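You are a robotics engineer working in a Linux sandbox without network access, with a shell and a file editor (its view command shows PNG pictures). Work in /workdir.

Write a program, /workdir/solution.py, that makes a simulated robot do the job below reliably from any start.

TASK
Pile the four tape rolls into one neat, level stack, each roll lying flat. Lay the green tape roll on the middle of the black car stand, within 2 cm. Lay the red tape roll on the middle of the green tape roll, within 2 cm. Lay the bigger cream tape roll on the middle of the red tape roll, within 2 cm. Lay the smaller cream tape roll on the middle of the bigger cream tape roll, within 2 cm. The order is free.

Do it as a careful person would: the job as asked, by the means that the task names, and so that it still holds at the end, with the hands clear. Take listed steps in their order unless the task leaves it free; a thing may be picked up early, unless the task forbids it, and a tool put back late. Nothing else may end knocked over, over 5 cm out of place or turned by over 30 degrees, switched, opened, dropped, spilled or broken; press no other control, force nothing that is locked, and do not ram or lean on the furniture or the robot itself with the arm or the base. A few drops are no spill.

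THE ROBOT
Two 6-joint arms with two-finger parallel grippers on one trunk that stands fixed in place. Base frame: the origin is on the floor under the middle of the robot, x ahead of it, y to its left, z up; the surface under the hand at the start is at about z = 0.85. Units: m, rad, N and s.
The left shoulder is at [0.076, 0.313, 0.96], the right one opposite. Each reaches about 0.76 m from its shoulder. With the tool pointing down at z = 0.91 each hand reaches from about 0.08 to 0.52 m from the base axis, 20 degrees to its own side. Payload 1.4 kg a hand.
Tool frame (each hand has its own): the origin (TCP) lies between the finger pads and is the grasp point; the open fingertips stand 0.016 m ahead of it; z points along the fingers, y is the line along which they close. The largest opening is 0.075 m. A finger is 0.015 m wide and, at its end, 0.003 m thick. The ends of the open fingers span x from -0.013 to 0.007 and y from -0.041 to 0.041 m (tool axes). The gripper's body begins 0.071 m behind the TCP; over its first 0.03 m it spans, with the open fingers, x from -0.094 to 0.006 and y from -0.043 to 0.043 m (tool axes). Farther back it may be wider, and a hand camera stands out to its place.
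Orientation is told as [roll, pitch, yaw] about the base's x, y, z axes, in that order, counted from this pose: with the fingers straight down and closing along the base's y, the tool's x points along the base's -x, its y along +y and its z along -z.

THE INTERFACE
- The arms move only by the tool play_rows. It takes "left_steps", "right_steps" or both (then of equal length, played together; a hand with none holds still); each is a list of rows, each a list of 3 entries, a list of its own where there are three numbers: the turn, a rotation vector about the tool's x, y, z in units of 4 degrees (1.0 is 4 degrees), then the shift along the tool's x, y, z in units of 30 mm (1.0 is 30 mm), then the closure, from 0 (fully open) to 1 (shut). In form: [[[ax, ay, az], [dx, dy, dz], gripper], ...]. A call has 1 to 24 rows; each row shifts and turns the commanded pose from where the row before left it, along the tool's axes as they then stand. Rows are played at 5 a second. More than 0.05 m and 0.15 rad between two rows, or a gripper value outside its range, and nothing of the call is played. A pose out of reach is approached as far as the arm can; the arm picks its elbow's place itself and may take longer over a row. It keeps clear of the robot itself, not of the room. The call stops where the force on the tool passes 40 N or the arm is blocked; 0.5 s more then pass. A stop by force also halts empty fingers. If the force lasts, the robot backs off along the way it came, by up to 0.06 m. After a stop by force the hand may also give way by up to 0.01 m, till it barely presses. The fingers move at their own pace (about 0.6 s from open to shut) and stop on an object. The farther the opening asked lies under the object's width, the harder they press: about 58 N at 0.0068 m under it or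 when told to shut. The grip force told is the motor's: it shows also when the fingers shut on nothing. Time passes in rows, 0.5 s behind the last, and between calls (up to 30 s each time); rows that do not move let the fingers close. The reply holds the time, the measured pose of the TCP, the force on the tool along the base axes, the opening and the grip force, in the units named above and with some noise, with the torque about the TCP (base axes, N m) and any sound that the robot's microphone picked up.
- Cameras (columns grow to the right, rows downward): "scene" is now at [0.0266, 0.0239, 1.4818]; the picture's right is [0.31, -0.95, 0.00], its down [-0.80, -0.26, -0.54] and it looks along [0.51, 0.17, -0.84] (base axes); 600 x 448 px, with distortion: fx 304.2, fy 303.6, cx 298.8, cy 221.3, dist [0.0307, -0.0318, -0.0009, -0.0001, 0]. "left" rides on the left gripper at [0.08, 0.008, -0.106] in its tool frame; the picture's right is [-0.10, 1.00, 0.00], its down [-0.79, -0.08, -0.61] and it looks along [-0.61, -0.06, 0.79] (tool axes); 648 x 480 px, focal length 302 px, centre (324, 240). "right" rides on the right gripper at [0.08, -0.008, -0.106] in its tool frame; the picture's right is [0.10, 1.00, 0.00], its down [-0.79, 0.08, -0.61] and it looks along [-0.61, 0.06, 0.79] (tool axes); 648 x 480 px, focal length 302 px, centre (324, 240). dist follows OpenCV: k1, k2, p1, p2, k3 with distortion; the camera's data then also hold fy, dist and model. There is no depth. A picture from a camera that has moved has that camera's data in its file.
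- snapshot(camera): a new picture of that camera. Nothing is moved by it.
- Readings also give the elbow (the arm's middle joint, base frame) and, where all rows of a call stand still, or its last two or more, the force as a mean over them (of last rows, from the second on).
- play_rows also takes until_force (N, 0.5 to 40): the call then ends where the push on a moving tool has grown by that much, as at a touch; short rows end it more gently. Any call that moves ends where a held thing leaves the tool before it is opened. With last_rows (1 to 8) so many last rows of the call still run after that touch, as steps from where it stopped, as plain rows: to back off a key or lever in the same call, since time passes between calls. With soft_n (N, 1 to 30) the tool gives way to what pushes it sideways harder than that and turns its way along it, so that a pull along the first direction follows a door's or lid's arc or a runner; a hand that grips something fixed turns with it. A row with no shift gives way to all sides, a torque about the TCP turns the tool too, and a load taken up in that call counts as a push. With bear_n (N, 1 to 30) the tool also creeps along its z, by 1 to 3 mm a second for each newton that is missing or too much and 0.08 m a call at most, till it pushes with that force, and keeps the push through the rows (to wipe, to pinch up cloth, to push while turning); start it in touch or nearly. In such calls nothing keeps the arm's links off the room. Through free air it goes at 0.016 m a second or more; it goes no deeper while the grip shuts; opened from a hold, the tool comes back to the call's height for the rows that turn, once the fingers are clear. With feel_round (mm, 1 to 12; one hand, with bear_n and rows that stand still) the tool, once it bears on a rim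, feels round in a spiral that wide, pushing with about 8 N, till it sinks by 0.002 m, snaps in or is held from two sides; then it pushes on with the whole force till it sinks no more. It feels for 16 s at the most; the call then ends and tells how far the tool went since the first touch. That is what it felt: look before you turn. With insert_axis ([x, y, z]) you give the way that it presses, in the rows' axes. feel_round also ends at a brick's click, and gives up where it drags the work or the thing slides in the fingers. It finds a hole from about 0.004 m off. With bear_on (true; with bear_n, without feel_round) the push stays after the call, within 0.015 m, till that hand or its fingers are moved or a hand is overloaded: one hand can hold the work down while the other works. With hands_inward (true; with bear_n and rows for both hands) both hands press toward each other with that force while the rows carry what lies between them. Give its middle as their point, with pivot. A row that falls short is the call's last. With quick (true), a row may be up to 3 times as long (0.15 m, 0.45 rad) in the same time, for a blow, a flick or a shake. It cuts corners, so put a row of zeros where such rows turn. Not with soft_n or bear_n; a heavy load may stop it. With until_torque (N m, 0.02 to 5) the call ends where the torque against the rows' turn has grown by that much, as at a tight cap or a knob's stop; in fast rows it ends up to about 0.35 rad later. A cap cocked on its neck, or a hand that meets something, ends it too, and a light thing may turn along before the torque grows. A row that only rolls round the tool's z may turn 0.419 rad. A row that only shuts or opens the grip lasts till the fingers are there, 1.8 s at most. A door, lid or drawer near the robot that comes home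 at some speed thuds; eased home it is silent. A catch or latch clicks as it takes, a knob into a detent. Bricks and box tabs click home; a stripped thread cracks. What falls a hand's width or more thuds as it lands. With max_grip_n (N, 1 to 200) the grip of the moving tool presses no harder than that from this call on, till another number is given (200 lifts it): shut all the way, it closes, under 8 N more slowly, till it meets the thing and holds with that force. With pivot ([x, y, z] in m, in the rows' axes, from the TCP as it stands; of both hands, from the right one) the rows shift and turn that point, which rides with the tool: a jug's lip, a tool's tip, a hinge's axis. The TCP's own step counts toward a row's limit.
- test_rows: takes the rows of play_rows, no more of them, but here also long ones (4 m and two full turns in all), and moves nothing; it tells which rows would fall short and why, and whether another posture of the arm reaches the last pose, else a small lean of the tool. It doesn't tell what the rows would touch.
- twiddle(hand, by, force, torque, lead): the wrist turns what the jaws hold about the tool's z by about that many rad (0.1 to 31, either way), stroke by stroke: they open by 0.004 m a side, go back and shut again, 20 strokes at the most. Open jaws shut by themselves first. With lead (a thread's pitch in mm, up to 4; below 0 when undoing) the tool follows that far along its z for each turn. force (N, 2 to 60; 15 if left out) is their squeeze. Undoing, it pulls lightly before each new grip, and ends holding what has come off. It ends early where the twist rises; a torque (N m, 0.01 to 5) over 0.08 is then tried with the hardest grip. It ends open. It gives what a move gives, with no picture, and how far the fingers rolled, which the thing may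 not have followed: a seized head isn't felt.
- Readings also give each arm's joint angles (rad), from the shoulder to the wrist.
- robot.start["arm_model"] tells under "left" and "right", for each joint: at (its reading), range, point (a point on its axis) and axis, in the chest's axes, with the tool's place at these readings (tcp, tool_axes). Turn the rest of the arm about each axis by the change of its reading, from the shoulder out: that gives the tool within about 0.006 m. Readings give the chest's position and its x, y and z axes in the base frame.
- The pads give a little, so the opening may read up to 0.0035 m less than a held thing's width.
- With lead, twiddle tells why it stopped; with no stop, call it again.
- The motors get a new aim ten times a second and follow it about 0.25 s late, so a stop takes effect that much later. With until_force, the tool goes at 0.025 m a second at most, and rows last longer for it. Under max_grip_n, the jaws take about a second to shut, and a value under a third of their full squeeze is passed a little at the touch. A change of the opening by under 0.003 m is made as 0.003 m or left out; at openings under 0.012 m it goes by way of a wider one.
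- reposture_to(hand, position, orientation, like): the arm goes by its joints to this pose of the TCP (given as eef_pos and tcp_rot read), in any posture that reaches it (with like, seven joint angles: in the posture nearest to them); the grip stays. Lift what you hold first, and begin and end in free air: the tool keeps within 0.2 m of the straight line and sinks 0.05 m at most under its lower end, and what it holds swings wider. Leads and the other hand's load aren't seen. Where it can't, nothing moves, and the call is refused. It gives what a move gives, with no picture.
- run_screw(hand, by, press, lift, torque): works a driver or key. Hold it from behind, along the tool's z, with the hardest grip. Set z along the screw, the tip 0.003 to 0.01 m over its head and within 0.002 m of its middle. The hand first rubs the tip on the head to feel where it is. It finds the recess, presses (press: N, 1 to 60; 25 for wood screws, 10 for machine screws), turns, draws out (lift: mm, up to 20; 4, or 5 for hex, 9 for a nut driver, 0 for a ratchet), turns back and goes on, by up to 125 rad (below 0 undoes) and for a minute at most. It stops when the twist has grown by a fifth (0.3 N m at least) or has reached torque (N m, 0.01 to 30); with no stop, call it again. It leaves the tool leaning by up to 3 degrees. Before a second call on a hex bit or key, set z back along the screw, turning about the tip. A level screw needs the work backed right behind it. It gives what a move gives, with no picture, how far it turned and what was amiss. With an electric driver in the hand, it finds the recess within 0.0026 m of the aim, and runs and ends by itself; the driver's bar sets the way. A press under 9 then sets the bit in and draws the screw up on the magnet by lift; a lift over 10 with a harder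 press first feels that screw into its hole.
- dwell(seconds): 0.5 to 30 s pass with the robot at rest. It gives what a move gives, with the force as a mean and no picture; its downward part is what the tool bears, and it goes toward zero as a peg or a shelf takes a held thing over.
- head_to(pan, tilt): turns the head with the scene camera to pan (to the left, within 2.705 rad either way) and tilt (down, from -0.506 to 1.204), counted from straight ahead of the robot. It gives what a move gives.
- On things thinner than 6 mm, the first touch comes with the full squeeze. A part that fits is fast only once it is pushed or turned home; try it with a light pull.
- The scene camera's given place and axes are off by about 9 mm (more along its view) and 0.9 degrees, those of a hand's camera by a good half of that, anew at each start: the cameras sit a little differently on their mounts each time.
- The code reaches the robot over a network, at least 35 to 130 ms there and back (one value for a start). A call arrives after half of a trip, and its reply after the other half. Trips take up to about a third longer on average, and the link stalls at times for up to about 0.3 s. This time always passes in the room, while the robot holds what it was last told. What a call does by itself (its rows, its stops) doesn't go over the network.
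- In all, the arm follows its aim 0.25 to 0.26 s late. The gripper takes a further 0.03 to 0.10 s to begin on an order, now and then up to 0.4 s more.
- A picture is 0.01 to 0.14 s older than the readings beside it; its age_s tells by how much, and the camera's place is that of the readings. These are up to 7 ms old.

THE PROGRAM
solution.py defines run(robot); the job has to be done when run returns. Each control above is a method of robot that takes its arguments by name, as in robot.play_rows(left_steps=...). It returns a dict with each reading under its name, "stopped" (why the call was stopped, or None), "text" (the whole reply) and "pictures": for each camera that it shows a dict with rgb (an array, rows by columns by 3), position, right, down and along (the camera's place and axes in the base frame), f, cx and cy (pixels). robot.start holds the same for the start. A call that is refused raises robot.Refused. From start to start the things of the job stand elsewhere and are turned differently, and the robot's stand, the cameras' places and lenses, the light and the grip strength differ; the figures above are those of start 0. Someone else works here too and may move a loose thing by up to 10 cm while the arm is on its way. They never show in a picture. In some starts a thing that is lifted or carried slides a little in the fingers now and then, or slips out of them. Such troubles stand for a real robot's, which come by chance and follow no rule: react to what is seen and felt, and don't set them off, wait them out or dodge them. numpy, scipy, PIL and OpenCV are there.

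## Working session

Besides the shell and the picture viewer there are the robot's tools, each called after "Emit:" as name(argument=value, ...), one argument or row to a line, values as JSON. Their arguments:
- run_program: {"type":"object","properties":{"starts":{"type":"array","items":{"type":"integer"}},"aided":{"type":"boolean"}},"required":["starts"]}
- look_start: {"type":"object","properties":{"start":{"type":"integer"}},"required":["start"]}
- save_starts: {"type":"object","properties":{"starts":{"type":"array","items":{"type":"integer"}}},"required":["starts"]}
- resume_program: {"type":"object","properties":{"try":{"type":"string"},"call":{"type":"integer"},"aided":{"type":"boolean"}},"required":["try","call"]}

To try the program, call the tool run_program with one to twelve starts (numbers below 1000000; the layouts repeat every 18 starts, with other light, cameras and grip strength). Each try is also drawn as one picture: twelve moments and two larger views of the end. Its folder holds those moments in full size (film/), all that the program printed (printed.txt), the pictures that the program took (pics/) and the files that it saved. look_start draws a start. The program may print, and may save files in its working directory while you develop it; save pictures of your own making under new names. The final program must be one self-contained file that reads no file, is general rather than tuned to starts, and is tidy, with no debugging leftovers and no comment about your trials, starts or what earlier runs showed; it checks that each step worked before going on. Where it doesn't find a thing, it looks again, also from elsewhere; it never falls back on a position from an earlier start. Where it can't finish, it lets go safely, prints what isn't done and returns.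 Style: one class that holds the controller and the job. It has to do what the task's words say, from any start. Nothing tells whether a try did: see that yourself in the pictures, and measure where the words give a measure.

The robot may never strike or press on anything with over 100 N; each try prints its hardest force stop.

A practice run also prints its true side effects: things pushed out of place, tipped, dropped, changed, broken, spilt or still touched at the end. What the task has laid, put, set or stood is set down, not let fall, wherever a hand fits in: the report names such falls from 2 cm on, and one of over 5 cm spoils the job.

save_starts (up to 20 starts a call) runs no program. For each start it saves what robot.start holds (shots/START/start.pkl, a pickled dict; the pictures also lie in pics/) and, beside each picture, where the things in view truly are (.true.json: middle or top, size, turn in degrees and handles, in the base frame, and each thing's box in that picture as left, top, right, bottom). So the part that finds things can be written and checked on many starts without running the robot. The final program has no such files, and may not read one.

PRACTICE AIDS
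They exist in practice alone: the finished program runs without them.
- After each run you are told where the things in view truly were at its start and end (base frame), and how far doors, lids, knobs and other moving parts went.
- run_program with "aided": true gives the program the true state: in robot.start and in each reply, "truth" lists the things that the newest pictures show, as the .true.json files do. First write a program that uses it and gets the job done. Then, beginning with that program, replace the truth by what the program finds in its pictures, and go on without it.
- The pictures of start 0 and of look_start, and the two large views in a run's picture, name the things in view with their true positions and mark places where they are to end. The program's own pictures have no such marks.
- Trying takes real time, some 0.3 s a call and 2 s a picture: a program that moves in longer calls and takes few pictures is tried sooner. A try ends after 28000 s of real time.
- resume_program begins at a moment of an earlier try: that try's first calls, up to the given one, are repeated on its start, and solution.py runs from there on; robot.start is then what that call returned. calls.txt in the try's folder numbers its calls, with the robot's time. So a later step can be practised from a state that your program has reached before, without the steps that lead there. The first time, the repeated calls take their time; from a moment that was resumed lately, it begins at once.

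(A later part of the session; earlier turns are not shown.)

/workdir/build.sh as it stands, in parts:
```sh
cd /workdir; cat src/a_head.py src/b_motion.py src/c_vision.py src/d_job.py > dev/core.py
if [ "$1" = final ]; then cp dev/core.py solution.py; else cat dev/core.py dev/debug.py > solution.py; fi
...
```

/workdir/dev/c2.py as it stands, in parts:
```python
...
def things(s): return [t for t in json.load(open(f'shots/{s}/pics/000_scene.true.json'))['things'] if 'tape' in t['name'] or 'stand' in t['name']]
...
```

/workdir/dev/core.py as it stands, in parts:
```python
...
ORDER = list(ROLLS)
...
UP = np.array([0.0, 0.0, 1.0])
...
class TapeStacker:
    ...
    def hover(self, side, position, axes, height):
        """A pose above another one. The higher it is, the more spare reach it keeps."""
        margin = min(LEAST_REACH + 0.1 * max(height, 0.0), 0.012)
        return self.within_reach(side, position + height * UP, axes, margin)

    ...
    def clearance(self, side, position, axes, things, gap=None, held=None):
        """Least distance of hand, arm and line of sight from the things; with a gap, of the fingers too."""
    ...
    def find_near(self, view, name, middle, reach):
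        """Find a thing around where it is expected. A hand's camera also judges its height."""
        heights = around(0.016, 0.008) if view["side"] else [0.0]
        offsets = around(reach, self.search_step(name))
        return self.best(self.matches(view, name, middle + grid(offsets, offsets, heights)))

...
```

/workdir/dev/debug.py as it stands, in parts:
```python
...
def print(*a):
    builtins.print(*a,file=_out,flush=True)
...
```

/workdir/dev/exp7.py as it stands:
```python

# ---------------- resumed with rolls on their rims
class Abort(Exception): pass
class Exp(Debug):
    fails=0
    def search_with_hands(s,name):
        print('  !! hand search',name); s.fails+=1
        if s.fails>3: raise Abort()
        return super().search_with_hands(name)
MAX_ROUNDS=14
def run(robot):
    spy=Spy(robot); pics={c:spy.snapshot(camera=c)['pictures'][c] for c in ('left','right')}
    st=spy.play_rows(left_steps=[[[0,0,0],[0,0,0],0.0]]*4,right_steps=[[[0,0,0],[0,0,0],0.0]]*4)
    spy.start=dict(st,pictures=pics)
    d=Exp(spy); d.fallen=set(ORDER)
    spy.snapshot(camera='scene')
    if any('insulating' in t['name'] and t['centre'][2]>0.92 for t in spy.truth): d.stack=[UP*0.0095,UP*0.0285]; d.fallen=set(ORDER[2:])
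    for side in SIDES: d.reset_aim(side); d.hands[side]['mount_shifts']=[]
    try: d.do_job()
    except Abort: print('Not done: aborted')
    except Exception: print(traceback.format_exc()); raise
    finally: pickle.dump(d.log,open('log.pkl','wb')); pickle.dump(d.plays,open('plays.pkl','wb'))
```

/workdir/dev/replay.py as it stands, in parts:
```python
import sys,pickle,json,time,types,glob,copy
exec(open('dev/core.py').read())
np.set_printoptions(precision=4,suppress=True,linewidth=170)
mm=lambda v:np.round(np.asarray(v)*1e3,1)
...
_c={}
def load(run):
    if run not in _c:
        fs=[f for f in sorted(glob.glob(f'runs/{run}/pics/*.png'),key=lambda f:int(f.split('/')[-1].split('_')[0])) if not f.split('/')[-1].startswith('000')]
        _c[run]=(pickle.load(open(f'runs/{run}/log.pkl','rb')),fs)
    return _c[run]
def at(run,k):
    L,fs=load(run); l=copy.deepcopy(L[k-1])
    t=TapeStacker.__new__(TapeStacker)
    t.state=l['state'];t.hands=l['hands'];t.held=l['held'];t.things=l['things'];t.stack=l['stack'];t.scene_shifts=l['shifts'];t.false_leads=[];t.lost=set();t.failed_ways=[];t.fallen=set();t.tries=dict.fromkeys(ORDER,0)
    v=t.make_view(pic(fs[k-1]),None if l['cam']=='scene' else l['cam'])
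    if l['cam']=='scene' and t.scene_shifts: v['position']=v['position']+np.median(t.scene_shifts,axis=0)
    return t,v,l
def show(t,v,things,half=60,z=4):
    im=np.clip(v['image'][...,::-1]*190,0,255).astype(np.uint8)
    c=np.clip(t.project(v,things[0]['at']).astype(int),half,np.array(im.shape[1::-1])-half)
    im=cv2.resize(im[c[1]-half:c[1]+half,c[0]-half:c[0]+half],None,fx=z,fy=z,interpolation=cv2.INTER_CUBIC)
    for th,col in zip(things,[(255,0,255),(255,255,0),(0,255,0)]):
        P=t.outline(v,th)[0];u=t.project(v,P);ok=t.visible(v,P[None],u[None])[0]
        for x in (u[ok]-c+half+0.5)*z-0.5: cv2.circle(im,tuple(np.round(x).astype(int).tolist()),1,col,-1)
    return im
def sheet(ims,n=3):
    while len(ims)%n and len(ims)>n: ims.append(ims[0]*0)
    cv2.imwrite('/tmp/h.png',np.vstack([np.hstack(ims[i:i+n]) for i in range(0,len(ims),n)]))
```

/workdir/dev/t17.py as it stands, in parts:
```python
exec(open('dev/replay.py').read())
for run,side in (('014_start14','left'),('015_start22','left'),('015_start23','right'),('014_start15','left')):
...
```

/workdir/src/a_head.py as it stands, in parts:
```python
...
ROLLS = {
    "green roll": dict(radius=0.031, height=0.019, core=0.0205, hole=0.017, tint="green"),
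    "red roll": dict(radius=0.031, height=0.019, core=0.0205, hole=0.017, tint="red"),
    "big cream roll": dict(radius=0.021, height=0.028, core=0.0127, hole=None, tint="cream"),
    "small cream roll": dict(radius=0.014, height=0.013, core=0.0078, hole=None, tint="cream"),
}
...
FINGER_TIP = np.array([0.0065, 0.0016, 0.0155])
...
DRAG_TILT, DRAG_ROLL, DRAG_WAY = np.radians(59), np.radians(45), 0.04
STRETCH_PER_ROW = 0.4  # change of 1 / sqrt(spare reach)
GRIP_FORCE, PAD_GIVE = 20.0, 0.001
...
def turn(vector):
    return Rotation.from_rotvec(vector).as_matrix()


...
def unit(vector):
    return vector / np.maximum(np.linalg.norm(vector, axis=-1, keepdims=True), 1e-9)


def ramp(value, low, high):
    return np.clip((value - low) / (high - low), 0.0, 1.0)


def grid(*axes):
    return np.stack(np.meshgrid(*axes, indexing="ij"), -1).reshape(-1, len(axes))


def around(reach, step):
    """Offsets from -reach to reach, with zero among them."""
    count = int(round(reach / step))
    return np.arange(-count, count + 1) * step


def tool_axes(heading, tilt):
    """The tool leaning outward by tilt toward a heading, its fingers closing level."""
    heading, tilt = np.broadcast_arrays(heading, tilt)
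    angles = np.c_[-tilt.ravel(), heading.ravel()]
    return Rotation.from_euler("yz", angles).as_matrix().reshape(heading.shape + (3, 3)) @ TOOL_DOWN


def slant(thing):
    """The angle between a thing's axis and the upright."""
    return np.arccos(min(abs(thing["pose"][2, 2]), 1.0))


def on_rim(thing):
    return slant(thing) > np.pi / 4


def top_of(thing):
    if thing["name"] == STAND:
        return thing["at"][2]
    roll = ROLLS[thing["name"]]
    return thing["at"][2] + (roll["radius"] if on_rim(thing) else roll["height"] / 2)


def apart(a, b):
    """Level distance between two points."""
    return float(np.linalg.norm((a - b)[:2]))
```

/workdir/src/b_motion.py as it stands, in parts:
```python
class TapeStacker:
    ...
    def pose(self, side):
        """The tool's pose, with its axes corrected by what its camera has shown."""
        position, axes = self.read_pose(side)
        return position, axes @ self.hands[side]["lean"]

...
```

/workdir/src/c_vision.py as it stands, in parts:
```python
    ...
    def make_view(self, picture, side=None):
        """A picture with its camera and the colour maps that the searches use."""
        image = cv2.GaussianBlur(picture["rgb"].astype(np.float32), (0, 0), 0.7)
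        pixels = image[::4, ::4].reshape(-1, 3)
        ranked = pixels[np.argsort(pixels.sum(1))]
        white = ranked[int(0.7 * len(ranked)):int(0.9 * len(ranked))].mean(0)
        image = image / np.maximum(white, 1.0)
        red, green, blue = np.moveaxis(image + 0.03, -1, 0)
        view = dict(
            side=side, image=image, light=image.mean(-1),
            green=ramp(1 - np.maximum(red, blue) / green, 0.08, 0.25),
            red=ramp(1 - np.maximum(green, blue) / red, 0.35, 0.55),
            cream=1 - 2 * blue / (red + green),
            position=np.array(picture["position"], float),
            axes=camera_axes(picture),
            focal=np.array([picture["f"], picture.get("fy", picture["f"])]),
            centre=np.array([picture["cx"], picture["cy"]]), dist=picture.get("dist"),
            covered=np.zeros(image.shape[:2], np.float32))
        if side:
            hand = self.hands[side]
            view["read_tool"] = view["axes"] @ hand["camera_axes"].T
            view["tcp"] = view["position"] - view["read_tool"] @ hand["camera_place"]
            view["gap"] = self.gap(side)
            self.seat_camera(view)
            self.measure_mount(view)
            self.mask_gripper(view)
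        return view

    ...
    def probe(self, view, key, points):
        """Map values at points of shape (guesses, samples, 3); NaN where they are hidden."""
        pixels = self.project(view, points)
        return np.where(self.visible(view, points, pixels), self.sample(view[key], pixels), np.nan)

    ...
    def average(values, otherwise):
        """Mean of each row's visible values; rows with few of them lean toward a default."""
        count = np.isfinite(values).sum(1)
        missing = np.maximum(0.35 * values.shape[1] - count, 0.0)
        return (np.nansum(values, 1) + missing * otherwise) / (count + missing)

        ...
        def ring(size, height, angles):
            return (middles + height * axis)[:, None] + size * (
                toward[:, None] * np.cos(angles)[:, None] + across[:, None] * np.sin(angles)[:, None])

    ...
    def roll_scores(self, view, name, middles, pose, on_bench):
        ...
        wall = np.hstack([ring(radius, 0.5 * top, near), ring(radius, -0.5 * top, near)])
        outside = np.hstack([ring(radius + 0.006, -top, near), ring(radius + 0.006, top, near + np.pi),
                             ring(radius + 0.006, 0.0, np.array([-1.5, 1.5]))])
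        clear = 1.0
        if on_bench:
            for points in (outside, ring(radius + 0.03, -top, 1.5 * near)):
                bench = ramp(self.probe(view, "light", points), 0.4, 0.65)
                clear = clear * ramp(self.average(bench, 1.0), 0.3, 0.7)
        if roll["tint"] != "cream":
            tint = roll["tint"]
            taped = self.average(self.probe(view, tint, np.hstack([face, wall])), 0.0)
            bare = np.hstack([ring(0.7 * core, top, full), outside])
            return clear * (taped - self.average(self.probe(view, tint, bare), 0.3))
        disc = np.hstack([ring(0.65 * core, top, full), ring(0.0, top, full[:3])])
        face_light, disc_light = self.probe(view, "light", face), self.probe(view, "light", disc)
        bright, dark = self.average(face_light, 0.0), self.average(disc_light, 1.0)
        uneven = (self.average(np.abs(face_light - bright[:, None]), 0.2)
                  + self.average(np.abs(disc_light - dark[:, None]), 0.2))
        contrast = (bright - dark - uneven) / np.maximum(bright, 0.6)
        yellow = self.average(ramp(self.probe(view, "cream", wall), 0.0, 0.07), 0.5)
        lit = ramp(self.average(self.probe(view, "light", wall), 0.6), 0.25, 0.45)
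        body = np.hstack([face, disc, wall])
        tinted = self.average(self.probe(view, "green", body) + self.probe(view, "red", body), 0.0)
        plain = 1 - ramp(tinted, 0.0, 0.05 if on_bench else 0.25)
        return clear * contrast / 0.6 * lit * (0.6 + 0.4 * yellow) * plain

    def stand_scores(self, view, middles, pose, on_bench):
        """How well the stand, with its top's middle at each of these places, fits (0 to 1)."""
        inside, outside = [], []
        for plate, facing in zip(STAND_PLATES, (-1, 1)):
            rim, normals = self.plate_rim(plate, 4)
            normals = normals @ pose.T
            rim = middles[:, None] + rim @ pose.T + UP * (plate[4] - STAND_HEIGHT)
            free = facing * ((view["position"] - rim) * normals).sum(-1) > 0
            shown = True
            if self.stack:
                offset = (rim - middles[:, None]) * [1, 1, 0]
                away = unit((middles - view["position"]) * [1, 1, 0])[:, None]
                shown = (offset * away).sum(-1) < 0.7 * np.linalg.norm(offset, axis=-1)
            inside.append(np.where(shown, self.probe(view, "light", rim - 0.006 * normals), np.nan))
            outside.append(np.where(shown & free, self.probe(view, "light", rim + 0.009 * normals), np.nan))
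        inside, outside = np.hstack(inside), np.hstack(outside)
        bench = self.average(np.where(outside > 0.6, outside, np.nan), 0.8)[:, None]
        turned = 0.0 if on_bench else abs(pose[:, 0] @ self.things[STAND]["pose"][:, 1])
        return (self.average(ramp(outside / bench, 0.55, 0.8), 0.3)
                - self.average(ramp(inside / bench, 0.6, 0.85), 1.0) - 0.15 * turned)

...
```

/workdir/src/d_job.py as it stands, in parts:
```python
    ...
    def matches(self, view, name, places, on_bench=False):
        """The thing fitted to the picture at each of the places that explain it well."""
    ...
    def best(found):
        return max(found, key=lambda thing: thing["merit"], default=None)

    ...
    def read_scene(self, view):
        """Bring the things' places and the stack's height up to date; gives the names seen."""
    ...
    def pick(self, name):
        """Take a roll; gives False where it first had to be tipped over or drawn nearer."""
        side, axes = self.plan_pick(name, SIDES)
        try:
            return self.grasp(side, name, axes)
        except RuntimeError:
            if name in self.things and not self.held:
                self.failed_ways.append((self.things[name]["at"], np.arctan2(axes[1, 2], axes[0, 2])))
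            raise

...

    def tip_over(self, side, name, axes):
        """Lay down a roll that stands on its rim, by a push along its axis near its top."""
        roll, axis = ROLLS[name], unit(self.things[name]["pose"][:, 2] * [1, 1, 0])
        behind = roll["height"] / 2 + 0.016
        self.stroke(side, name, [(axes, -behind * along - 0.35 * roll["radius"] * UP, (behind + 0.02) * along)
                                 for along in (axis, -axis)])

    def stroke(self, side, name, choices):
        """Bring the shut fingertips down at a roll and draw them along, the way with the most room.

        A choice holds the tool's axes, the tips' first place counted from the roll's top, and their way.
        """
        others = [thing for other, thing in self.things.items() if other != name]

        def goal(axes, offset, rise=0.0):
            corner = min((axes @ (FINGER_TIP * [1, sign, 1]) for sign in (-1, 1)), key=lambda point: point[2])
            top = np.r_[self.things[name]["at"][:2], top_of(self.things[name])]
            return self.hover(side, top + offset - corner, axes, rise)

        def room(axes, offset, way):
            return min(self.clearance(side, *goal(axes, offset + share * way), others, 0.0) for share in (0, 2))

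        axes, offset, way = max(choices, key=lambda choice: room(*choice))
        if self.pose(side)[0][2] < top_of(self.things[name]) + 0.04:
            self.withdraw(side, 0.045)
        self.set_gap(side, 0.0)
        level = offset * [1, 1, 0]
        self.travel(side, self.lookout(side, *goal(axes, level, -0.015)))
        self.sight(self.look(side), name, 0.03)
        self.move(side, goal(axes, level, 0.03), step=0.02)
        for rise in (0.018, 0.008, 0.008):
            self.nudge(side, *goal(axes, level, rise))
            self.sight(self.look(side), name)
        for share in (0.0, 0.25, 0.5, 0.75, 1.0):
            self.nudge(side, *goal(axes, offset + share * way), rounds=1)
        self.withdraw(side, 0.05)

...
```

```bash
cd /workdir && for d in 020_start40 021_start41; do echo == $d; grep -v "nudge\|^ #.* left\|^ #.* right\|held\|gap " runs/$d/out.txt | cut -c1-190 | awk '/big|topple|Looking|lies|Not done|hand search/' | sed 's/car s.*| big/big/' | head -42; done; grep -i drop runs/017_start41/printed.txt | head -3
```

```text
== 020_start40
  !! hand search big cream roll
Looking again: the big cream roll is not to be seen.
    scene 2 big c [0.388 0.266 0.871] 0.30/0.79
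  plan big cream roll left tilt 29 swing -55
Looking again: the big cream roll is not where it was.
    scene 2 big c [0.388 0.266 0.871] 0.30/0.77
  plan big cream roll left tilt 29 swing 55
    big cream roll: [0.3887 0.2689 0.8664] d [ 0.6  3.  -4.6] sl 88 sup 0.83 shown 1.00 sc 0.44 lean [0. 0. 0.] mount [ 6.6  1.  -1.1]
  plan big cream roll left tilt 29 swing 55
  !! topple left big cream roll [ 0.08  1.   -0.03]
    big cream roll: [0.3905 0.2708 0.8677] d [1.7 1.9 1.3] sl 89 sup 0.88 shown 1.00 sc 0.33 lean [0. 0. 0.] mount [ 6.6  1.  -1.1]
    big cream roll: [0.3893 0.2708 0.8686] d [-1.2 -0.   0.9] sl 89 sup 0.78 shown 1.00 sc 0.33 lean [0. 0. 0.] 
    big cream roll: [0.3893 0.2705 0.8681] d [ 0.  -0.2 -0.5] sl 89 sup 0.73 shown 1.00 sc 0.33 lean [0. 0. 0.] 
    big cream roll: [0.3891 0.2701 0.8685] d [-0.3 -0.4  0.4] sl 89 sup 0.77 shown 1.00 sc 0.33 lean [0. 0. 0.] 
    scene 2 big c [0.385 0.237 0.871] 0.42/0.84
  plan big cream roll left tilt 29 swing -55
Looking again: the big cream roll is not where it was.
    scene 2 big c [0.385 0.237 0.871] 0.39/0.75
  plan big cream roll right tilt 46 swing 25
Looking again: the big cream roll is not where it was.
  !! hand search big cream roll
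Looking again: the big cream roll is not to be seen.
    scene 2 big c [0.384 0.237 0.871] 0.39/0.78
  plan big cream roll left tilt 29 swing 55
    big cream roll: [0.3868 0.2365 0.8664] d [ 2.4 -0.4 -4.6] sl 89 sup 0.78 shown 1.00 sc 0.40 lean [0. 0. 0.] mount [ 6.7  1.1 -1.3]
  plan big cream roll left tilt 29 swing 55
  !! topple left big cream roll [ 0.08  1.   -0.01]
    big cream roll: [0.3855 0.2361 0.8652] d [-1.3 -0.3 -1.2] sl 89 sup 0.89 shown 1.00 sc 0.43 lean [0. 0. 0.] mount [ 6.7  1.1 -1.3]
    big cream roll: [0.3846 0.2378 0.8665] d [-0.9  1.7  1.3] sl 88 sup 0.77 shown 1.00 sc 0.43 lean [0. 0. 0.] 
    big cream roll: [0.3843 0.2378 0.8666] d [-0.3 -0.   0.1] sl 88 sup 0.77 shown 0.96 sc 0.43 lean [0. 0. 0.] 
    big cream roll: [0.3844 0.2386 0.8664] d [ 0.1  0.8 -0.2] sl 88 sup 0.80 shown 0.98 sc 0.43 lean [0. 0. 0.] 
  plan big cream roll left tilt 29 swing 55
Looking again: the big cream roll is not where it was.
  !! hand search big cream roll
  plan big cream roll left tilt 29 swing -55
Looking again: the big cream roll is not where it was.
  !! hand search big cream roll
Not done: aborted
== 021_start41
    scene 0 big c [ 0.418 -0.326  0.871] 0.55/0.75 | small [ 0.446 -0.047
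  !! topple left green roll [0.62 0.79 0.01]
    scene 0 big c [ 0.433 -0.327  0.871] 0.57/0.78 | small [ 0.461 -0.049
The green roll lies on the car stand, 3 mm off its middle.
    scene 1 big c [ 0.43  -0.327  0.871] 0.58/0.77 | small [ 0.458 -0.
  !! topple right red roll [0.88 0.48 0.07]
    scene 1 big c [ 0.428 -0.327  0.871] 0.60/0.78 | small [ 0.456 -0.
The red roll lies on the green roll, 3 mm off its middle.
    scene 2 big c [ 0.424 -0.323  0.871] 0.60/0.75 | small [ 0.44  
  plan big cream roll right tilt 12 swing -55
    big cream roll: [ 0.4222 -0.3244  0.8707] d [-1.6 -1.4 -0.3] sl 88 sup 0.93 shown 1.00 sc 0.39 lean [ 1.   4.4 -0.4] mount [ 3.7  1.  -2.3]
  plan big cream roll right tilt 12 swing -55
  !! topple right big cream roll [-0.47  0.88  0.04]
    big cream roll: [ 0.4213 -0.3227  0.8702] d [-0.9  1.8 -0.5] sl 88 sup 0.93 shown 0.95 sc 0.39 lean [ 1.   4.4 -0.4] mount [ 3.7  1.  -2.3]
    big cream roll: [ 0.4215 -0.3275  0.8704] d [ 0.3 -4.8  0.1] sl 88 sup 0.90 shown 0.86 sc 0.31 lean [ 1.   4.4 -0.4] 
    big cream roll: [ 0.4216 -0.3281  0.8704] d [ 0.1 -0.6 -0. ] sl 88 sup 0.89 shown 0.80 sc 0.31 lean [ 1.   4.4 -0.4] 
    big cream roll: [ 0.4217 -0.3284  0.8711] d [ 0.1 -0.3  0.7] sl 88 sup 0.86 shown 0.84 sc 0.31 lean [ 1.   4.4 -0.4] 
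    scene 2 big c [ 0.446 -0.363  0.871] 0.52/0.76 | small [ 0.45  
  plan big cream roll right tilt 12 swing -40
    big cream roll: [ 0.4437 -0.366   0.8718] d [-1.9 -3.   0.8] sl 88 sup 0.89 shown 1.00 sc 0.39 lean [ 1.   4.4 -0.4] mount [ 3.7  1.  -2.5]
  plan big cream roll right tilt 12 swing -55
  !! topple right big cream roll [-0.46  0.89  0.03]
    big cream roll: [ 0.4448 -0.3642  0.87  ] d [ 1.1  1.8 -1.8] sl 88 sup 0.92 shown 0.95 sc 0.46 lean [ 1.   4.4 -0.4] mount [ 3.7  1.  -2.5]
    big cream roll: [ 0.4444 -0.3667  0.8719] d [-0.4 -2.6  1.9] sl 88 sup 0.87 shown 0.89 sc 0.46 lean [ 1.   4.4 -0.4] 
    big cream roll: [ 0.4442 -0.3686  0.8715] d [-0.2 -1.8 -0.4] sl 88 sup 0.86 shown 0.83 sc 0.46 lean [ 1.   4.4 -0.4] 
    big cream roll: [ 0.4444 -0.3674  0.8715] d [ 0.3  1.2 -0.1] sl 88 sup 0.87 shown 0.89 sc 0.46 lean [ 1.   4.4 -0.4] 
    scene 2 big c [ 0.467 -0.403  0.871] 0.62/0.78 | small [ 0.45  
  plan big cream roll right tilt 12 swing -40
    big cream roll: [ 0.4651 -0.4067  0.8716] d [-1.9 -4.1  0.6] sl 89 sup 0.91 shown 1.00 sc 0.41 lean [ 1.   4.4 -0.4] mount [ 3.6  0.9 -2.3]
  plan big cream roll right tilt 12 swing -40
  !! topple right big cream roll [-0.42  0.91  0.02]
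    big cream roll: [ 0.4639 -0.4047  0.8727] d [-1.2  2.   1.1] sl 89 sup 0.88 shown 0.94 sc 0.37 lean [ 1.   4.4 -0.4] mount [ 3.6  0.9 -2.3]
    big cream roll: [ 0.4638 -0.4087  0.8717] d [-0.1 -4.  -0.9] sl 89 sup 0.91 shown 0.88 sc 0.37 lean [ 1.   4.4 -0.4] 
    big cream roll: [ 0.4641 -0.4096  0.8712] d [ 0.4 -0.9 -0.5] sl 89 sup 0.87 shown 0.80 sc 0.37 lean [ 1.   4.4 -0.4] 
    big cream roll: [ 0.4641 -0.4098  0.8716] d [ 0.  -0.3  0.4] sl 88 sup 0.83 shown 0.78 sc 0.37 lean [ 1.   4.4 -0.4] 
    scene 2 big c [ 0.486 -0.445  0.871] 0.55/0.78 | small [ 0.437 
  plan big cream roll right tilt 12 swing -40
    big cream roll: [ 0.4847 -0.4492  0.8713] d [-1.7 -4.6  0.3] sl 89 sup 0.89 shown 1.00 sc 0.39 lean [ 1.   4.4 -0.4] mount [ 3.5  1.  -2.2]
  plan big cream roll right tilt 12 swing -40
  !! topple right big cream roll [-0.36  0.93  0.01]
Looking again: the big cream roll is not where it was.
    scene 2 big c [ 0.486 -0.444  0.871] 0.53/0.78 | small [ 0.449 
```

```bash
cd /workdir && grep -B1 "big cream roll is not where" runs/020_start40/out.txt runs/021_start41/out.txt | grep "#" | cut -c1-110; cat > /tmp/q.py <<'E'
import re
exec(open('dev/replay.py').read().replace("open('dev/core.py').read()","open('dev/core.py').read().replace('else 0.3\\n','else 0.1\\n').replace('merit > 0.93','merit > 0.5').replace('> 0.55 and','> 0.3 and')"))
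ims=[]
for run in ('020_start40','021_start41'):
    L,fs=load(run); _c[run]=(L,fs[len(fs)-len(L):])
    lines=open(f'runs/{run}/out.txt').read().split('\n')
    for a,b in zip(lines,lines[1:]):
        if 'big cream roll is not where' in b and a.startswith(' #'):
            k=int(a.split()[0][1:]); t,v,l=at(run,k); t.fallen={ORDER[2]}; n=ORDER[2]
            x=t.find_near(v,n,t.things[n]['at']-0.007*UP,0.045)
            print(run,k,x and (x['at'],round(x['score'],2),round(x['support'],2),x['pose'][:,2].round(2)))
            ims.append(show(t,v,[x or t.things[n]],half=70,z=2))
sheet(ims,4)
E
python3 /tmp/q.py
```

```text
runs/020_start40/out.txt- #11 call 33 t=638 left tcp [0.373  0.2946 0.9546] F [-3.0, -0.3, -1.0] gap 0.0679
runs/020_start40/out.txt- #21 call 71 t=742 left tcp [0.3714 0.2659 0.954 ] F [-3.4, 0.0, -1.4] gap 0.0677
runs/020_start40/out.txt- #25 call 85 t=804 right tcp [0.3828 0.2051 0.9586] F [-6.4, -7.8, -1.8] gap 0.0679
runs/020_start40/out.txt- #46 call 155 t=1037 left tcp [0.3598 0.2209 0.9497] F [-3.1, 2.2, -1.2] gap 0.0674
runs/020_start40/out.txt- #55 call 180 t=1130 left tcp [0.346  0.3011 0.946 ] F [-3.3, 0.1, -1.1] gap 0.0674
runs/021_start41/out.txt- #56 call 210 t=758 right tcp [ 0.4856 -0.459   0.9718] F [-6.0, 2.7, -2.5] gap 0.0
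runs/021_start41/out.txt- #59 call 218 t=788 right tcp [ 0.472  -0.4754  0.9723] F [-5.8, 3.3, -1.6] gap 0.0
runs/021_start41/out.txt- #74 call 276 t=954 right tcp [ 0.4971 -0.4682  0.9729] F [-7.1, 2.2, -3.2] gap 0.000
runs/021_start41/out.txt- #77 call 284 t=997 right tcp [ 0.4838 -0.4882  0.9716] F [-5.8, 2.3, -2.9] gap 0.0
020_start40 11 (array([0.387 , 0.2672, 0.8687]), np.float64(0.19), np.float64(0.89), array([ 0.06,  1.  , -0.02]))
020_start40 21 None
020_start40 25 None
020_start40 46 (array([0.3827, 0.2783, 0.8655]), np.float64(0.27), np.float64(0.88), array([-0.42,  0.91, -0.03]))
020_start40 55 None
021_start41 56 (array([ 0.4852, -0.4515,  0.8719]), np.float64(0.3), np.float64(0.91), array([-0.35,  0.94,  0.01]))
021_start41 59 (array([ 0.4767, -0.4565,  0.8547]), np.float64(0.25), np.float64(0.33), array([0.94, 0.34, 0.05]))
021_start41 74 (array([ 0.4927, -0.4679,  0.8722]), np.float64(0.23), np.float64(0.92), array([-0.44,  0.9 ,  0.01]))
021_start41 77 (array([ 0.4881, -0.473 ,  0.8718]), np.float64(0.12), np.float64(0.9), array([-0.46,  0.89, -0.01]))
```

View /tmp/h.png

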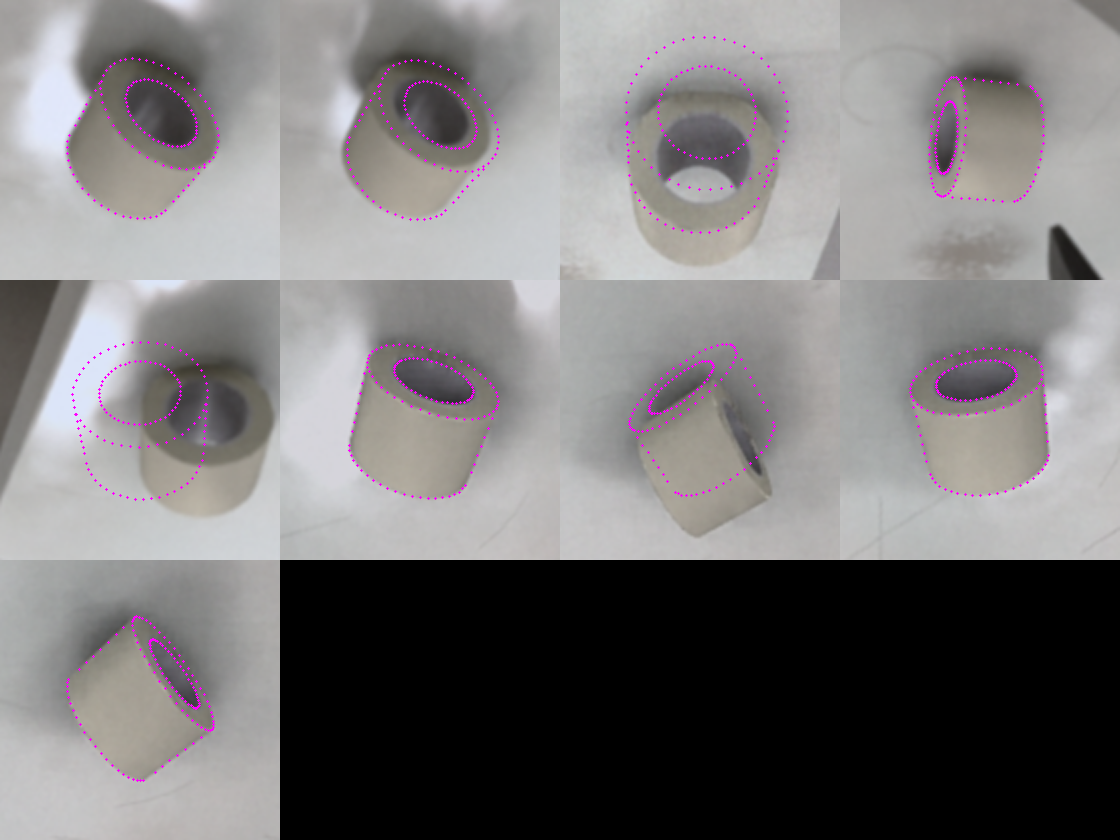

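```bash
cd /workdir && cp -r src src_v5 && python3 - <<'E'
def sub(f,a,b):
    s=open(f).read(); assert s.count(a)==1,(f,a,s.count(a)); open(f,'w').write(s.replace(a,b))
f='src/c_vision.py'
sub(f,'''            cream=1 - 2 * blue / (red + green),
''','''            cream=ramp(1 - 2 * blue / (red + green), 0.0, 0.07),
''')
s=open(f).read()
a=s.index('        if roll["tint"] != "cream":\n            tint = roll["tint"]'); b=s.index('    def stand_scores')
s=s[:a]+'''        disc = np.hstack([ring(0.65 * core, top, full), ring(0.0, top, full[:3])])
        bare = np.hstack([ring(0.7 * core, top, full), outside])
        tint = (self.average(self.probe(view, roll["tint"], np.hstack([face, wall])), 0.0)
                - self.average(self.probe(view, roll["tint"], bare), 0.3))
        if roll["tint"] != "cream":
            return clear * tint
        body = np.hstack([face, disc, wall])
        tinted = self.average(self.probe(view, "green", body) + self.probe(view, "red", body), 0.0)
        plain = 1 - ramp(tinted, 0.0, 0.05 if on_bench else 0.25)
        if pose[2, 2] < 0.5:  # on its rim, a cream roll's face is shaded and the bench shows through its core
            return clear * plain * tint
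        face_light, disc_light = self.probe(view, "light", face), self.probe(view, "light", disc)
        bright, dark = self.average(face_light, 0.0), self.average(disc_light, 1.0)
        uneven = (self.average(np.abs(face_light - bright[:, None]), 0.2)
                  + self.average(np.abs(disc_light - dark[:, None]), 0.2))
        contrast = (bright - dark - uneven) / np.maximum(bright, 0.6)
        yellow = self.average(self.probe(view, "cream", wall), 0.5)
        lit = ramp(self.average(self.probe(view, "light", wall), 0.6), 0.25, 0.45)
        return clear * plain * contrast / 0.6 * lit * (0.6 + 0.4 * yellow)

'''+s[b:]
open(f,'w').write(s)
E
sh build.sh; cat > dev/t22.py <<'E'
import re
exec(open('dev/replay.py').read())
ims=[];n=ORDER[2]
for run in ('020_start40','021_start41'):
    L,fs=load(run); _c[run]=(L,fs[len(fs)-len(L):])
    lines=open(f'runs/{run}/out.txt').read().split('\n')
    for a,b in zip(lines,lines[1:]):
        if 'big cream roll is not where' in b and a.startswith(' #'):
            k=int(a.split()[0][1:]); t,v,l=at(run,k); t.fallen={ORDER[2]}
            x=t.find_near(v,n,t.things[n]['at']-0.007*UP,0.045)
            print(run,k,x and (x['at'],round(x['score'],2),round(x['support'],2),x['pose'][:,2].round(2)))
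    for l in [l for l in L if l['cam']=='scene'][::3]:
        t,v,l=at(run,l['k']); t.fallen=set(ORDER[2:]); t0=time.time(); seen=t.read_scene(v)
        tr={ORDER[2 if x['name'][0]=='m' else 3]:np.array(x['centre']) for x in l['truth'] if 'tape roll' in x['name']}
        print(' scene',l['k'],*[f"{m[:3]} err {apart(t.things[m]['at'],tr[m])*1e3:.0f} rim {on_rim(t.things[m])} {t.things[m]['score']:.2f}/{t.things[m]['support']:.2f}" if m in seen and m in tr else m[:3]+' -' for m in ORDER[2:]],f'{time.time()-t0:.0f}s')
E
timeout 570 python3 dev/t22.py
```

```text
020_start40 11 (array([0.387 , 0.2671, 0.8686]), np.float64(0.79), np.float64(0.89), array([ 0.06,  1.  , -0.02]))
020_start40 21 (array([0.3836, 0.2349, 0.8691]), np.float64(0.78), np.float64(0.89), array([ 0.07,  1.  , -0.02]))
020_start40 25 (array([0.3846, 0.2483, 0.8774]), np.float64(0.9), np.float64(0.79), array([0.05, 1.  , 0.02]))
020_start40 46 (array([0.3826, 0.2782, 0.8655]), np.float64(0.7), np.float64(0.84), array([-0.42,  0.91, -0.03]))
020_start40 55 (array([0.3822, 0.2779, 0.8689]), np.float64(0.91), np.float64(0.85), array([-0.43,  0.9 , -0.02]))
 scene 1 big err 6 rim True 0.59/0.72 sma - 14s
 scene 10 big err 6 rim True 0.52/0.78 sma - 14s
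 scene 19 big err 4 rim True 0.56/0.90 sma - 13s
 scene 23 big err 4 rim True 0.57/0.89 sma - 13s
 scene 27 big err 5 rim True 0.57/0.91 sma - 14s
 scene 36 big err 5 rim True 0.56/0.87 sma - 14s
 scene 44 big err 6 rim True 0.41/0.84 sma - 14s
 scene 48 big err 7 rim True 0.39/0.86 sma - 15s
 scene 57 big err 8 rim True 0.36/0.90 sma - 14s
021_start41 56 (array([ 0.4851, -0.4513,  0.8722]), np.float64(0.85), np.float64(0.92), array([-0.35,  0.94,  0.02]))
021_start41 59 (array([ 0.4821, -0.4564,  0.872 ]), np.float64(0.66), np.float64(0.92), array([-0.35,  0.94, -0.02]))
021_start41 74 (array([ 0.4927, -0.468 ,  0.872 ]), np.float64(0.93), np.float64(0.91), array([-0.44,  0.9 ,  0.01]))
021_start41 77 (array([ 0.488 , -0.473 ,  0.8721]), np.float64(0.86), np.float64(0.89), array([-0.46,  0.89, -0.01]))
 scene 1 big err 2 rim True 0.60/0.75 sma err 6 rim False 0.41/0.70 13s
 scene 25 big err 9 rim True 0.65/0.77 sma err 4 rim False 0.44/0.71 13s
 scene 48 big err 5 rim True 0.67/0.78 sma err 3 rim False 0.42/0.71 13s
 scene 60 big err 4 rim True 0.69/0.76 sma err 3 rim False 0.42/0.70 13s
 scene 75 big err 5 rim True 0.68/0.78 sma err 3 rim False 0.44/0.70 14s
```

```bash
cd /workdir && cat > dev/t23.py <<'E'
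# flat cream rolls, searched as if they had fallen: does the on-rim reading ever win?
exec(open('dev/replay.py').read())
res={}
for d in sorted(glob.glob('runs/019_start*'))[int(sys.argv[1])::2]:
    run=d[5:]; k=None; held=False; done=set()
    for line in open(d+'/out.txt'):
        if line.startswith(' #'): k=int(line.split()[0][1:]); held=False
        if line.startswith('    held'): held=True
        for n in ORDER[2:]:
            if line.startswith('    '+n+':') and not held and ('mount' in line or (n,'low') not in done and '0.84' in line[:50]):
                if 'mount' not in line: done.add((n,'low'))
                t,v,l=at(run,k); t.fallen=set(ORDER); p=np.array([float(x) for x in line.split('[')[1].split(']')[0].split()])
                f=t.matches(v,n,p+grid(around(0.03,0.002),around(0.03,0.002),around(0.016,0.008)))
                g=t.best([x for x in f if not on_rim(x)]); b=t.best([x for x in f if on_rim(x)])
                if b or not g: print(run,k,n,g and round(g['merit'],2),b and (round(b['score'],2),round(b['support'],2),round(b['shown'],2)),'BAD' if not g or b['merit']>g['merit'] else '',flush=True)
    t,v,l=at(run,1); t.fallen=set(ORDER[2:]); seen=t.read_scene(v); t2,v,l=at(run,1); s2=t2.read_scene(v)
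    print(run,'scene',[(n in seen and (round(apart(t.things[n]['at'],t2.things[n]['at'])*1e3),bool(on_rim(t.things[n])))) for n in ORDER[2:] if n in s2],flush=True)
E
(timeout 570 python3 dev/t23.py 0 > /tmp/a.txt 2>&1 &); timeout 570 python3 dev/t23.py 1; sleep 5; cat /tmp/a.txt
```

```text
019_start43 scene [(0, False), (0, False)]
019_start47 scene [(0, False), (0, False)]
019_start51 scene [(0, False), (0, False)]
019_start55 scene [(0, False), (0, False)]
019_start58 scene [(0, False), (0, False)]
019_start68 scene [(0, False), (0, False)]
019_start42 scene [(0, False), (0, False)]
019_start46 scene [(0, False), (0, False)]
019_start48 scene [(0, False), (0, False)]
019_start53 scene [(0, False), (0, False)]
019_start56 scene [(0, False), (0, False)]
019_start59 scene [(0, False), (0, False)]
```

```bash
cd /workdir && python3 - <<'E'
def sub(f,a,b):
    s=open(f).read(); assert s.count(a)==1,(f,a,s.count(a)); open(f,'w').write(s.replace(a,b))
f='src/d_job.py'
s=open(f).read()
a=s.index('    def tip_over'); b=s.index('    def stroke')
s=s[:a]+'''    def tip_over(self, side, name, axes):
        """Lay down a roll that stands on its rim, by a rising push on its face.

        It is best pushed away, with the fingers leant so far that only their tips touch it.
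        """
        roll, axis = ROLLS[name], unit(self.things[name]["pose"][:, 2] * [1, 1, 0])
        away = axis if axis @ axes[:, 2] > 0 else -axis
        behind, below = roll["height"] / 2 + 0.016, roll["radius"] / 2 + 0.01
        self.stroke(side, name, [(tool, -behind * along - below * UP, (behind + 0.022) * along + roll["radius"] * UP)
                                 for tool, along in ((tool_axes(heading_of(axes), PUSH_TILT), away), (axes, -away))])

'''+s[b:]
open(f,'w').write(s)
sub(f,'''        self.stroke(side, name, [(tool, -behind * along - below * UP, (behind + 0.022) * along + roll["radius"] * UP)
                                 for tool, along in ((tool_axes(heading_of(axes), PUSH_TILT), away), (axes, -away))])
''','''        pushes = (tool_axes(heading_of(axes), PUSH_TILT), away), (axes, -away)
        self.stroke(side, name, [(tool, -behind * along - below * UP,
                                  (behind + 0.022) * along + roll["radius"] * UP) for tool, along in pushes])
''')
sub(f,'np.arctan2(axes[1, 2], axes[0, 2])))','heading_of(axes)))')
sub(f,'''and draw them along, the way with the most room.
''','''and draw them along, in the first way that has room.
''')
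sub(f,'key=lambda choice: room(*choice))','key=lambda choice: min(room(*choice), 0.02))')
f='src/a_head.py'
sub(f,'''def slant(thing):''','''def heading_of(axes):
    return np.arctan2(axes[1, 2], axes[0, 2])


def slant(thing):''')
sub(f,'''STRETCH_PER_ROW =''','''PUSH_TILT = np.radians(46)
STRETCH_PER_ROW =''')
E
sh build.sh; python3 dev/smoke.py 14 | tail -2; cat > /tmp/q.py <<'E'
exec(open('dev/replay.py').read())
# room of the two drag choices in the logged drags
for run in ('019_start68','014_start14','014_start32','014_start50'):
    k=None
    for line in open(f'runs/{run}/out.txt'):
        if line.startswith(' #'): k=int(line.split()[0][1:])
        if '!! drag' in line:
            t,v,l=at(run,k); side=line.split()[2]; name=ORDER[3]; t.things[name]=load(run)[0][k]['things'][name]
            bearing=t.bearing(side,t.things[name]['at']); way=-DRAG_WAY*np.array([np.cos(bearing),np.sin(bearing),0.0]); others=[x for n,x in t.things.items() if n!=name]
            for sign in (-1,1):
                axes=tool_axes(bearing,DRAG_TILT)@turn(UP*sign*DRAG_ROLL)
                corner=min((axes@(FINGER_TIP*[1,s,1]) for s in (-1,1)),key=lambda p:p[2]); top=np.r_[t.things[name]['at'][:2],top_of(t.things[name])]
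                print(run,sign,[mm(t.clearance(side,*t.hover(side,top-0.005*UP+s*way-corner,axes,0),others,0.0)) for s in (0,2)])
E
python3 /tmp/q.py; cat dev/core.py dev/debug.py dev/exp7.py > solution.py && python3 -m py_compile solution.py
```

```text
Not done: laying the green roll, laying the red roll, laying the big cream roll, laying the small cream roll.
calls 94
019_start68 -1 [np.float64(-1.3), np.float64(-1.3)]
019_start68 1 [np.float64(-1.3), np.float64(-19.0)]
014_start14 -1 [np.float64(-0.1), np.float64(-5.2)]
014_start14 1 [np.float64(-0.1), np.float64(-19.0)]
014_start32 -1 [np.float64(-1.8), np.float64(-3.9)]
014_start32 1 [np.float64(-1.8), np.float64(-19.0)]
014_start50 -1 [np.float64(-1.4), np.float64(-1.4)]
014_start50 1 [np.float64(-1.4), np.float64(-19.0)]
```

Emit:
resume_program(
  try="017_start40",
  call=252,
  aided=true,
)

```text
start 40: the program ran to its end; ended at 852 s after 144 calls; force stops 0; side effects: none; picture: runs/022_start40/film.png
truly, at the start (base frame, m): insulating tape middle [0.462, 0.159, 0.859], turned 50.0 degrees; car stand middle [0.462, -0.018, 0.876], turned 117.0 degrees; insulating tape middle [0.573, 0.205, 0.859], turned 77.0 degrees; masking tape roll middle [0.707, 0.125, 0.864], turned -22.0 degrees; lining tape roll middle [0.689, -0.095, 0.856], turned -161.0 degrees; M3 by 10 screw middle [0.613, -0.235, 0.852], turned 40.0 degrees; front left wheel middle [0.737, -0.352, 0.88], turned to -0.0 degrees (shut 0.0, open 360.0); steering knuckle middle [0.742, -0.347, 0.881], turned to 0.0 degrees (shut 0.0, open 16.0); suspension arm middle [0.764, -0.328, 0.874], turned to -0.0 degrees (shut 0.0, open 7.0); servo lead middle [0.771, -0.413, 0.861], turned to -0.0 degrees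 (shut 0.0, open 50.0); suspension arm middle [0.805, -0.279, 0.874], turned to -0.0 degrees (shut 0.0, open 7.0); steering knuckle middle [0.818, -0.253, 0.881], turned to 0.0 degrees (shut 0.0, open 16.0); front right wheel middle [0.823, -0.248, 0.88], turned to 0.0 degrees (shut 0.0, open 360.0); M3 by 12 screw middle [0.705, -0.001, 0.852], turned -15.0 degrees; M3 by 8 screw middle [0.686, 0.028, 0.852], turned 70.0 degrees; pickup wheel middle [0.793, -0.094, 0.878], turned to -0.0 degrees (shut 0.0, open 360.0)
truly, at the end (base frame, m): insulating tape middle [0.462, -0.022, 0.911], turned -91.0 degrees; car stand middle [0.462, -0.018, 0.876], turned 117.0 degrees; insulating tape middle [0.465, -0.022, 0.93], turned -34.0 degrees; masking tape roll middle [0.466, -0.021, 0.954], turned 32.0 degrees; lining tape roll middle [0.465, -0.023, 0.974], turned 82.0 degrees; spare wheel middle [0.615, 0.535, 0.863], turned -50.0 degrees; used cable tie middle [0.631, 0.364, 0.852], turned -70.0 degrees; spare shock absorber middle [0.654, 0.438, 0.856], turned -78.0 degrees; spare wheel middle [0.6, 0.625, 0.863], turned -90.0 degrees; used cable tie middle [0.661, 0.352, 0.852], turned -20.0 degrees; M3 by 8 screw middle [0.626, -0.218, 0.852], turned -70.0 degrees
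truly, parts that move: front left wheel turns from 0 (shut) to 360 (open) degrees: -0 at the start, -0 to -0 on the way, -0 at the end; steering knuckle turns from 0 (shut) to 16 (open) degrees: 0 at the start, 0 to 0 on the way, 0 at the end; suspension arm turns from 0 (shut) to 7 (open) degrees: -0 at the start, -0 to -0 on the way, -0 at the end; servo lead turns from 0 (shut) to 50 (open) degrees: -0 at the start, -0 to -0 on the way, -0 at the end; suspension arm turns from 0 (shut) to 7 (open) degrees: -0 at the start, -0 to -0 on the way, -0 at the end; steering knuckle turns from 0 (shut) to 16 (open) degrees: 0 at the start, 0 to 0 on the way, 0 at the end; front right wheel turns from 0 (shut) to 360 (open) degrees: 0 at the start, 0 to 0 on the way, 0 at the end; pickup wheel turns from 0 (shut) to 360 (open) degrees: -0 at the start, -0 to -0 on the way, -0 at the end
```

Emit:
resume_program(
  try="017_start41",
  call=146,
  aided=true,
)

```text
start 41: the program ran to its end; ended at 758 s after 226 calls; force stops 0; side effects: none; picture: runs/023_start41/film.png
truly, at the start (base frame, m): insulating tape middle [0.381, 0.04, 0.859], turned 130.0 degrees; car stand middle [0.378, -0.099, 0.876], turned 79.0 degrees; insulating tape middle [0.598, 0.076, 0.859], turned 172.0 degrees; masking tape roll middle [0.636, -0.102, 0.864], turned 112.0 degrees; lining tape roll middle [0.643, -0.173, 0.856], turned 72.0 degrees; used cable tie middle [0.631, 0.314, 0.852], turned -70.0 degrees; spare wheel middle [0.615, 0.485, 0.863], turned -50.0 degrees; spare shock absorber middle [0.654, 0.388, 0.856], turned -78.0 degrees; used cable tie middle [0.661, 0.302, 0.852], turned -20.0 degrees; spare wheel middle [0.6, 0.575, 0.863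], turned -90.0 degrees; spare shock absorber middle [0.713, 0.341, 0.856], turned -23.0 degrees; spare wheel middle [0.695, 0.45, 0.863], turned 30.0 degrees
truly, at the end (base frame, m): insulating tape middle [0.375, -0.104, 0.911], turned -157.0 degrees; car stand middle [0.375, -0.105, 0.876], turned 77.0 degrees; insulating tape middle [0.375, -0.104, 0.93], turned 42.0 degrees; masking tape roll middle [0.373, -0.107, 0.954], turned -112.0 degrees; lining tape roll middle [0.374, -0.107, 0.974], turned 36.0 degrees; spare wheel middle [0.615, 0.485, 0.863], turned -50.0 degrees; spare wheel middle [0.6, 0.575, 0.863], turned -90.0 degrees; spare shock absorber middle [0.654, 0.388, 0.856], turned -78.0 degrees
truly, parts that move: bench scale tare button slides from 0 (shut) to 2 (open) mm: -0 at the start, -0 to -0 on the way, -0 at the end; pickup wheel turns from 0 (shut) to 360 (open) degrees: -0 at the start, -0 to -0 on the way, -0 at the end; front left wheel turns from 0 (shut) to 360 (open) degrees: -0 at the start, -0 to -0 on the way, -0 at the end; suspension arm turns from 0 (shut) to 7 (open) degrees: -0 at the start, -0 to -0 on the way, -0 at the end; servo lead turns from 0 (shut) to 50 (open) degrees: -0 at the start, -0 to -0 on the way, -0 at the end; front right wheel turns from 0 (shut) to 360 (open) degrees: 0 at the start, 0 to 0 on the way, 0 at the end; steering knuckle turns from 0 (shut) to 16 (open) degrees: 0 at the start, 0 to 0 on the way, 0 at the end; pickup wheel turns from 0 (shut) to 360 (open) degrees: -0 at the start, -0 to -0 on the way, -0 at the end
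```

```bash
cd /workdir && for d in 022_start40 023_start41; do echo == $d; awk '/topple|Looking|lies|Not done|hand search|plan|scene \[/' runs/$d/out.txt | sed 's/ scene \[/ [/; s/call [0-9]* //' | cut -c1-170 | uniq | head -44; done
```

```text
== 022_start40
 #1 t=524 [('i', 0.462, -0.022, 0.911), ('c', 0.462, -0.018, 0.876), ('i', 0.464, -0.021, 0.93), ('m', 0.385, 0.271, 0.87), ('l', 0.548, -0.217, 0.863)]
  plan big cream roll left tilt 29 swing -55
  !! topple left big cream roll [ 0.06  1.   -0.02]
 #9 t=591 [('i', 0.462, -0.022, 0.911), ('c', 0.462, -0.018, 0.876), ('i', 0.464, -0.021, 0.93), ('m', 0.378, 0.235, 0.864), ('l', 0.548, -0.217, 0.863)]
  plan big cream roll left tilt 29 swing 0
The big cream roll lies on the red roll, 1 mm off its middle.
 #18 t=665 [('i', 0.462, -0.022, 0.911), ('c', 0.462, -0.018, 0.876), ('i', 0.465, -0.022, 0.93), ('m', 0.466, -0.021, 0.954), ('l', 0.548, -0.217, 0.863)]
 #19 t=681 [('i', 0.462, -0.022, 0.911), ('c', 0.462, -0.018, 0.876), ('i', 0.465, -0.022, 0.93), ('m', 0.466, -0.021, 0.954), ('l', 0.548, -0.217, 0.863)]
 #20 t=696 [('i', 0.462, -0.022, 0.911), ('c', 0.462, -0.018, 0.876), ('i', 0.465, -0.022, 0.93), ('m', 0.466, -0.021, 0.954), ('l', 0.548, -0.217, 0.863)]
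  !! hand search small cream roll
  plan small cream roll right tilt 29 swing 55
  !! topple right small cream roll [0.18 0.98 0.  ]
 #30 t=771 [('i', 0.462, -0.022, 0.911), ('c', 0.462, -0.018, 0.876), ('i', 0.465, -0.022, 0.93), ('m', 0.466, -0.021, 0.954), ('l', 0.552, -0.196, 0.856)]
  plan small cream roll right tilt 29 swing 0
  plan small cream roll right tilt 24 swing 0
The small cream roll lies on the big cream roll, 3 mm off its middle.
 #41 t=852 [('i', 0.462, -0.022, 0.911), ('c', 0.462, -0.018, 0.876), ('i', 0.465, -0.022, 0.93), ('m', 0.466, -0.021, 0.954), ('l', 0.465, -0.023, 0.974)]
== 023_start41
 #1 t=324 [('i', 0.507, 0.27, 0.881), ('c', 0.378, -0.099, 0.876), ('i', 0.44, 0.094, 0.881), ('m', 0.419, -0.328, 0.87), ('l', 0.452, -0.049, 0.856)]
  plan green roll left tilt 24 swing 55
  !! topple left green roll [0.62 0.79 0.01]
 #9 t=388 [('i', 0.485, 0.24, 0.859), ('c', 0.378, -0.099, 0.876), ('i', 0.44, 0.094, 0.881), ('m', 0.419, -0.328, 0.87), ('l', 0.452, -0.049, 0.856)]
  plan green roll left tilt 24 swing -0
The green roll lies on the car stand, 1 mm off its middle.
 #19 t=453 [('i', 0.378, -0.099, 0.911), ('c', 0.378, -0.099, 0.876), ('i', 0.44, 0.094, 0.881), ('m', 0.419, -0.328, 0.87), ('l', 0.452, -0.049, 0.856)]
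  plan red roll right tilt 29 swing -12
  plan red roll right tilt 33 swing -12
  !! topple right red roll [0.88 0.48 0.07]
 #26 t=507 [('i', 0.378, -0.099, 0.911), ('c', 0.378, -0.099, 0.876), ('i', 0.48, 0.105, 0.859), ('m', 0.419, -0.328, 0.87), ('l', 0.452, -0.049, 0.856)]
  plan red roll left tilt 24 swing -0
  plan red roll left tilt 24 swing 0
The red roll lies on the green roll, 1 mm off its middle.
 #37 t=577 [('i', 0.378, -0.099, 0.911), ('c', 0.378, -0.099, 0.876), ('i', 0.378, -0.099, 0.93), ('m', 0.419, -0.328, 0.87), ('l', 0.452, -0.049, 0.856)]
  plan big cream roll right tilt 12 swing -55
  !! topple right big cream roll [-0.48  0.88 -0.04]
 #43 t=630 [('i', 0.378, -0.099, 0.911), ('c', 0.378, -0.099, 0.876), ('i', 0.378, -0.099, 0.93), ('m', 0.396, -0.293, 0.864), ('l', 0.452, -0.049, 0.856)]
  plan big cream roll right tilt 12 swing -0
The big cream roll lies on the red roll, 3 mm off its middle.
 #53 t=694 [('i', 0.378, -0.099, 0.911), ('c', 0.378, -0.099, 0.876), ('i', 0.378, -0.099, 0.93), ('m', 0.377, -0.102, 0.954), ('l', 0.452, -0.049, 0.856)]
  plan small cream roll right tilt 12 swing 40
The small cream roll lies on the big cream roll, 1 mm off its middle.
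 #64 t=757 [('i', 0.375, -0.104, 0.911), ('c', 0.375, -0.105, 0.876), ('i', 0.375, -0.104, 0.93), ('m', 0.373, -0.107, 0.954), ('l', 0.374, -0.107, 0.974)]
```

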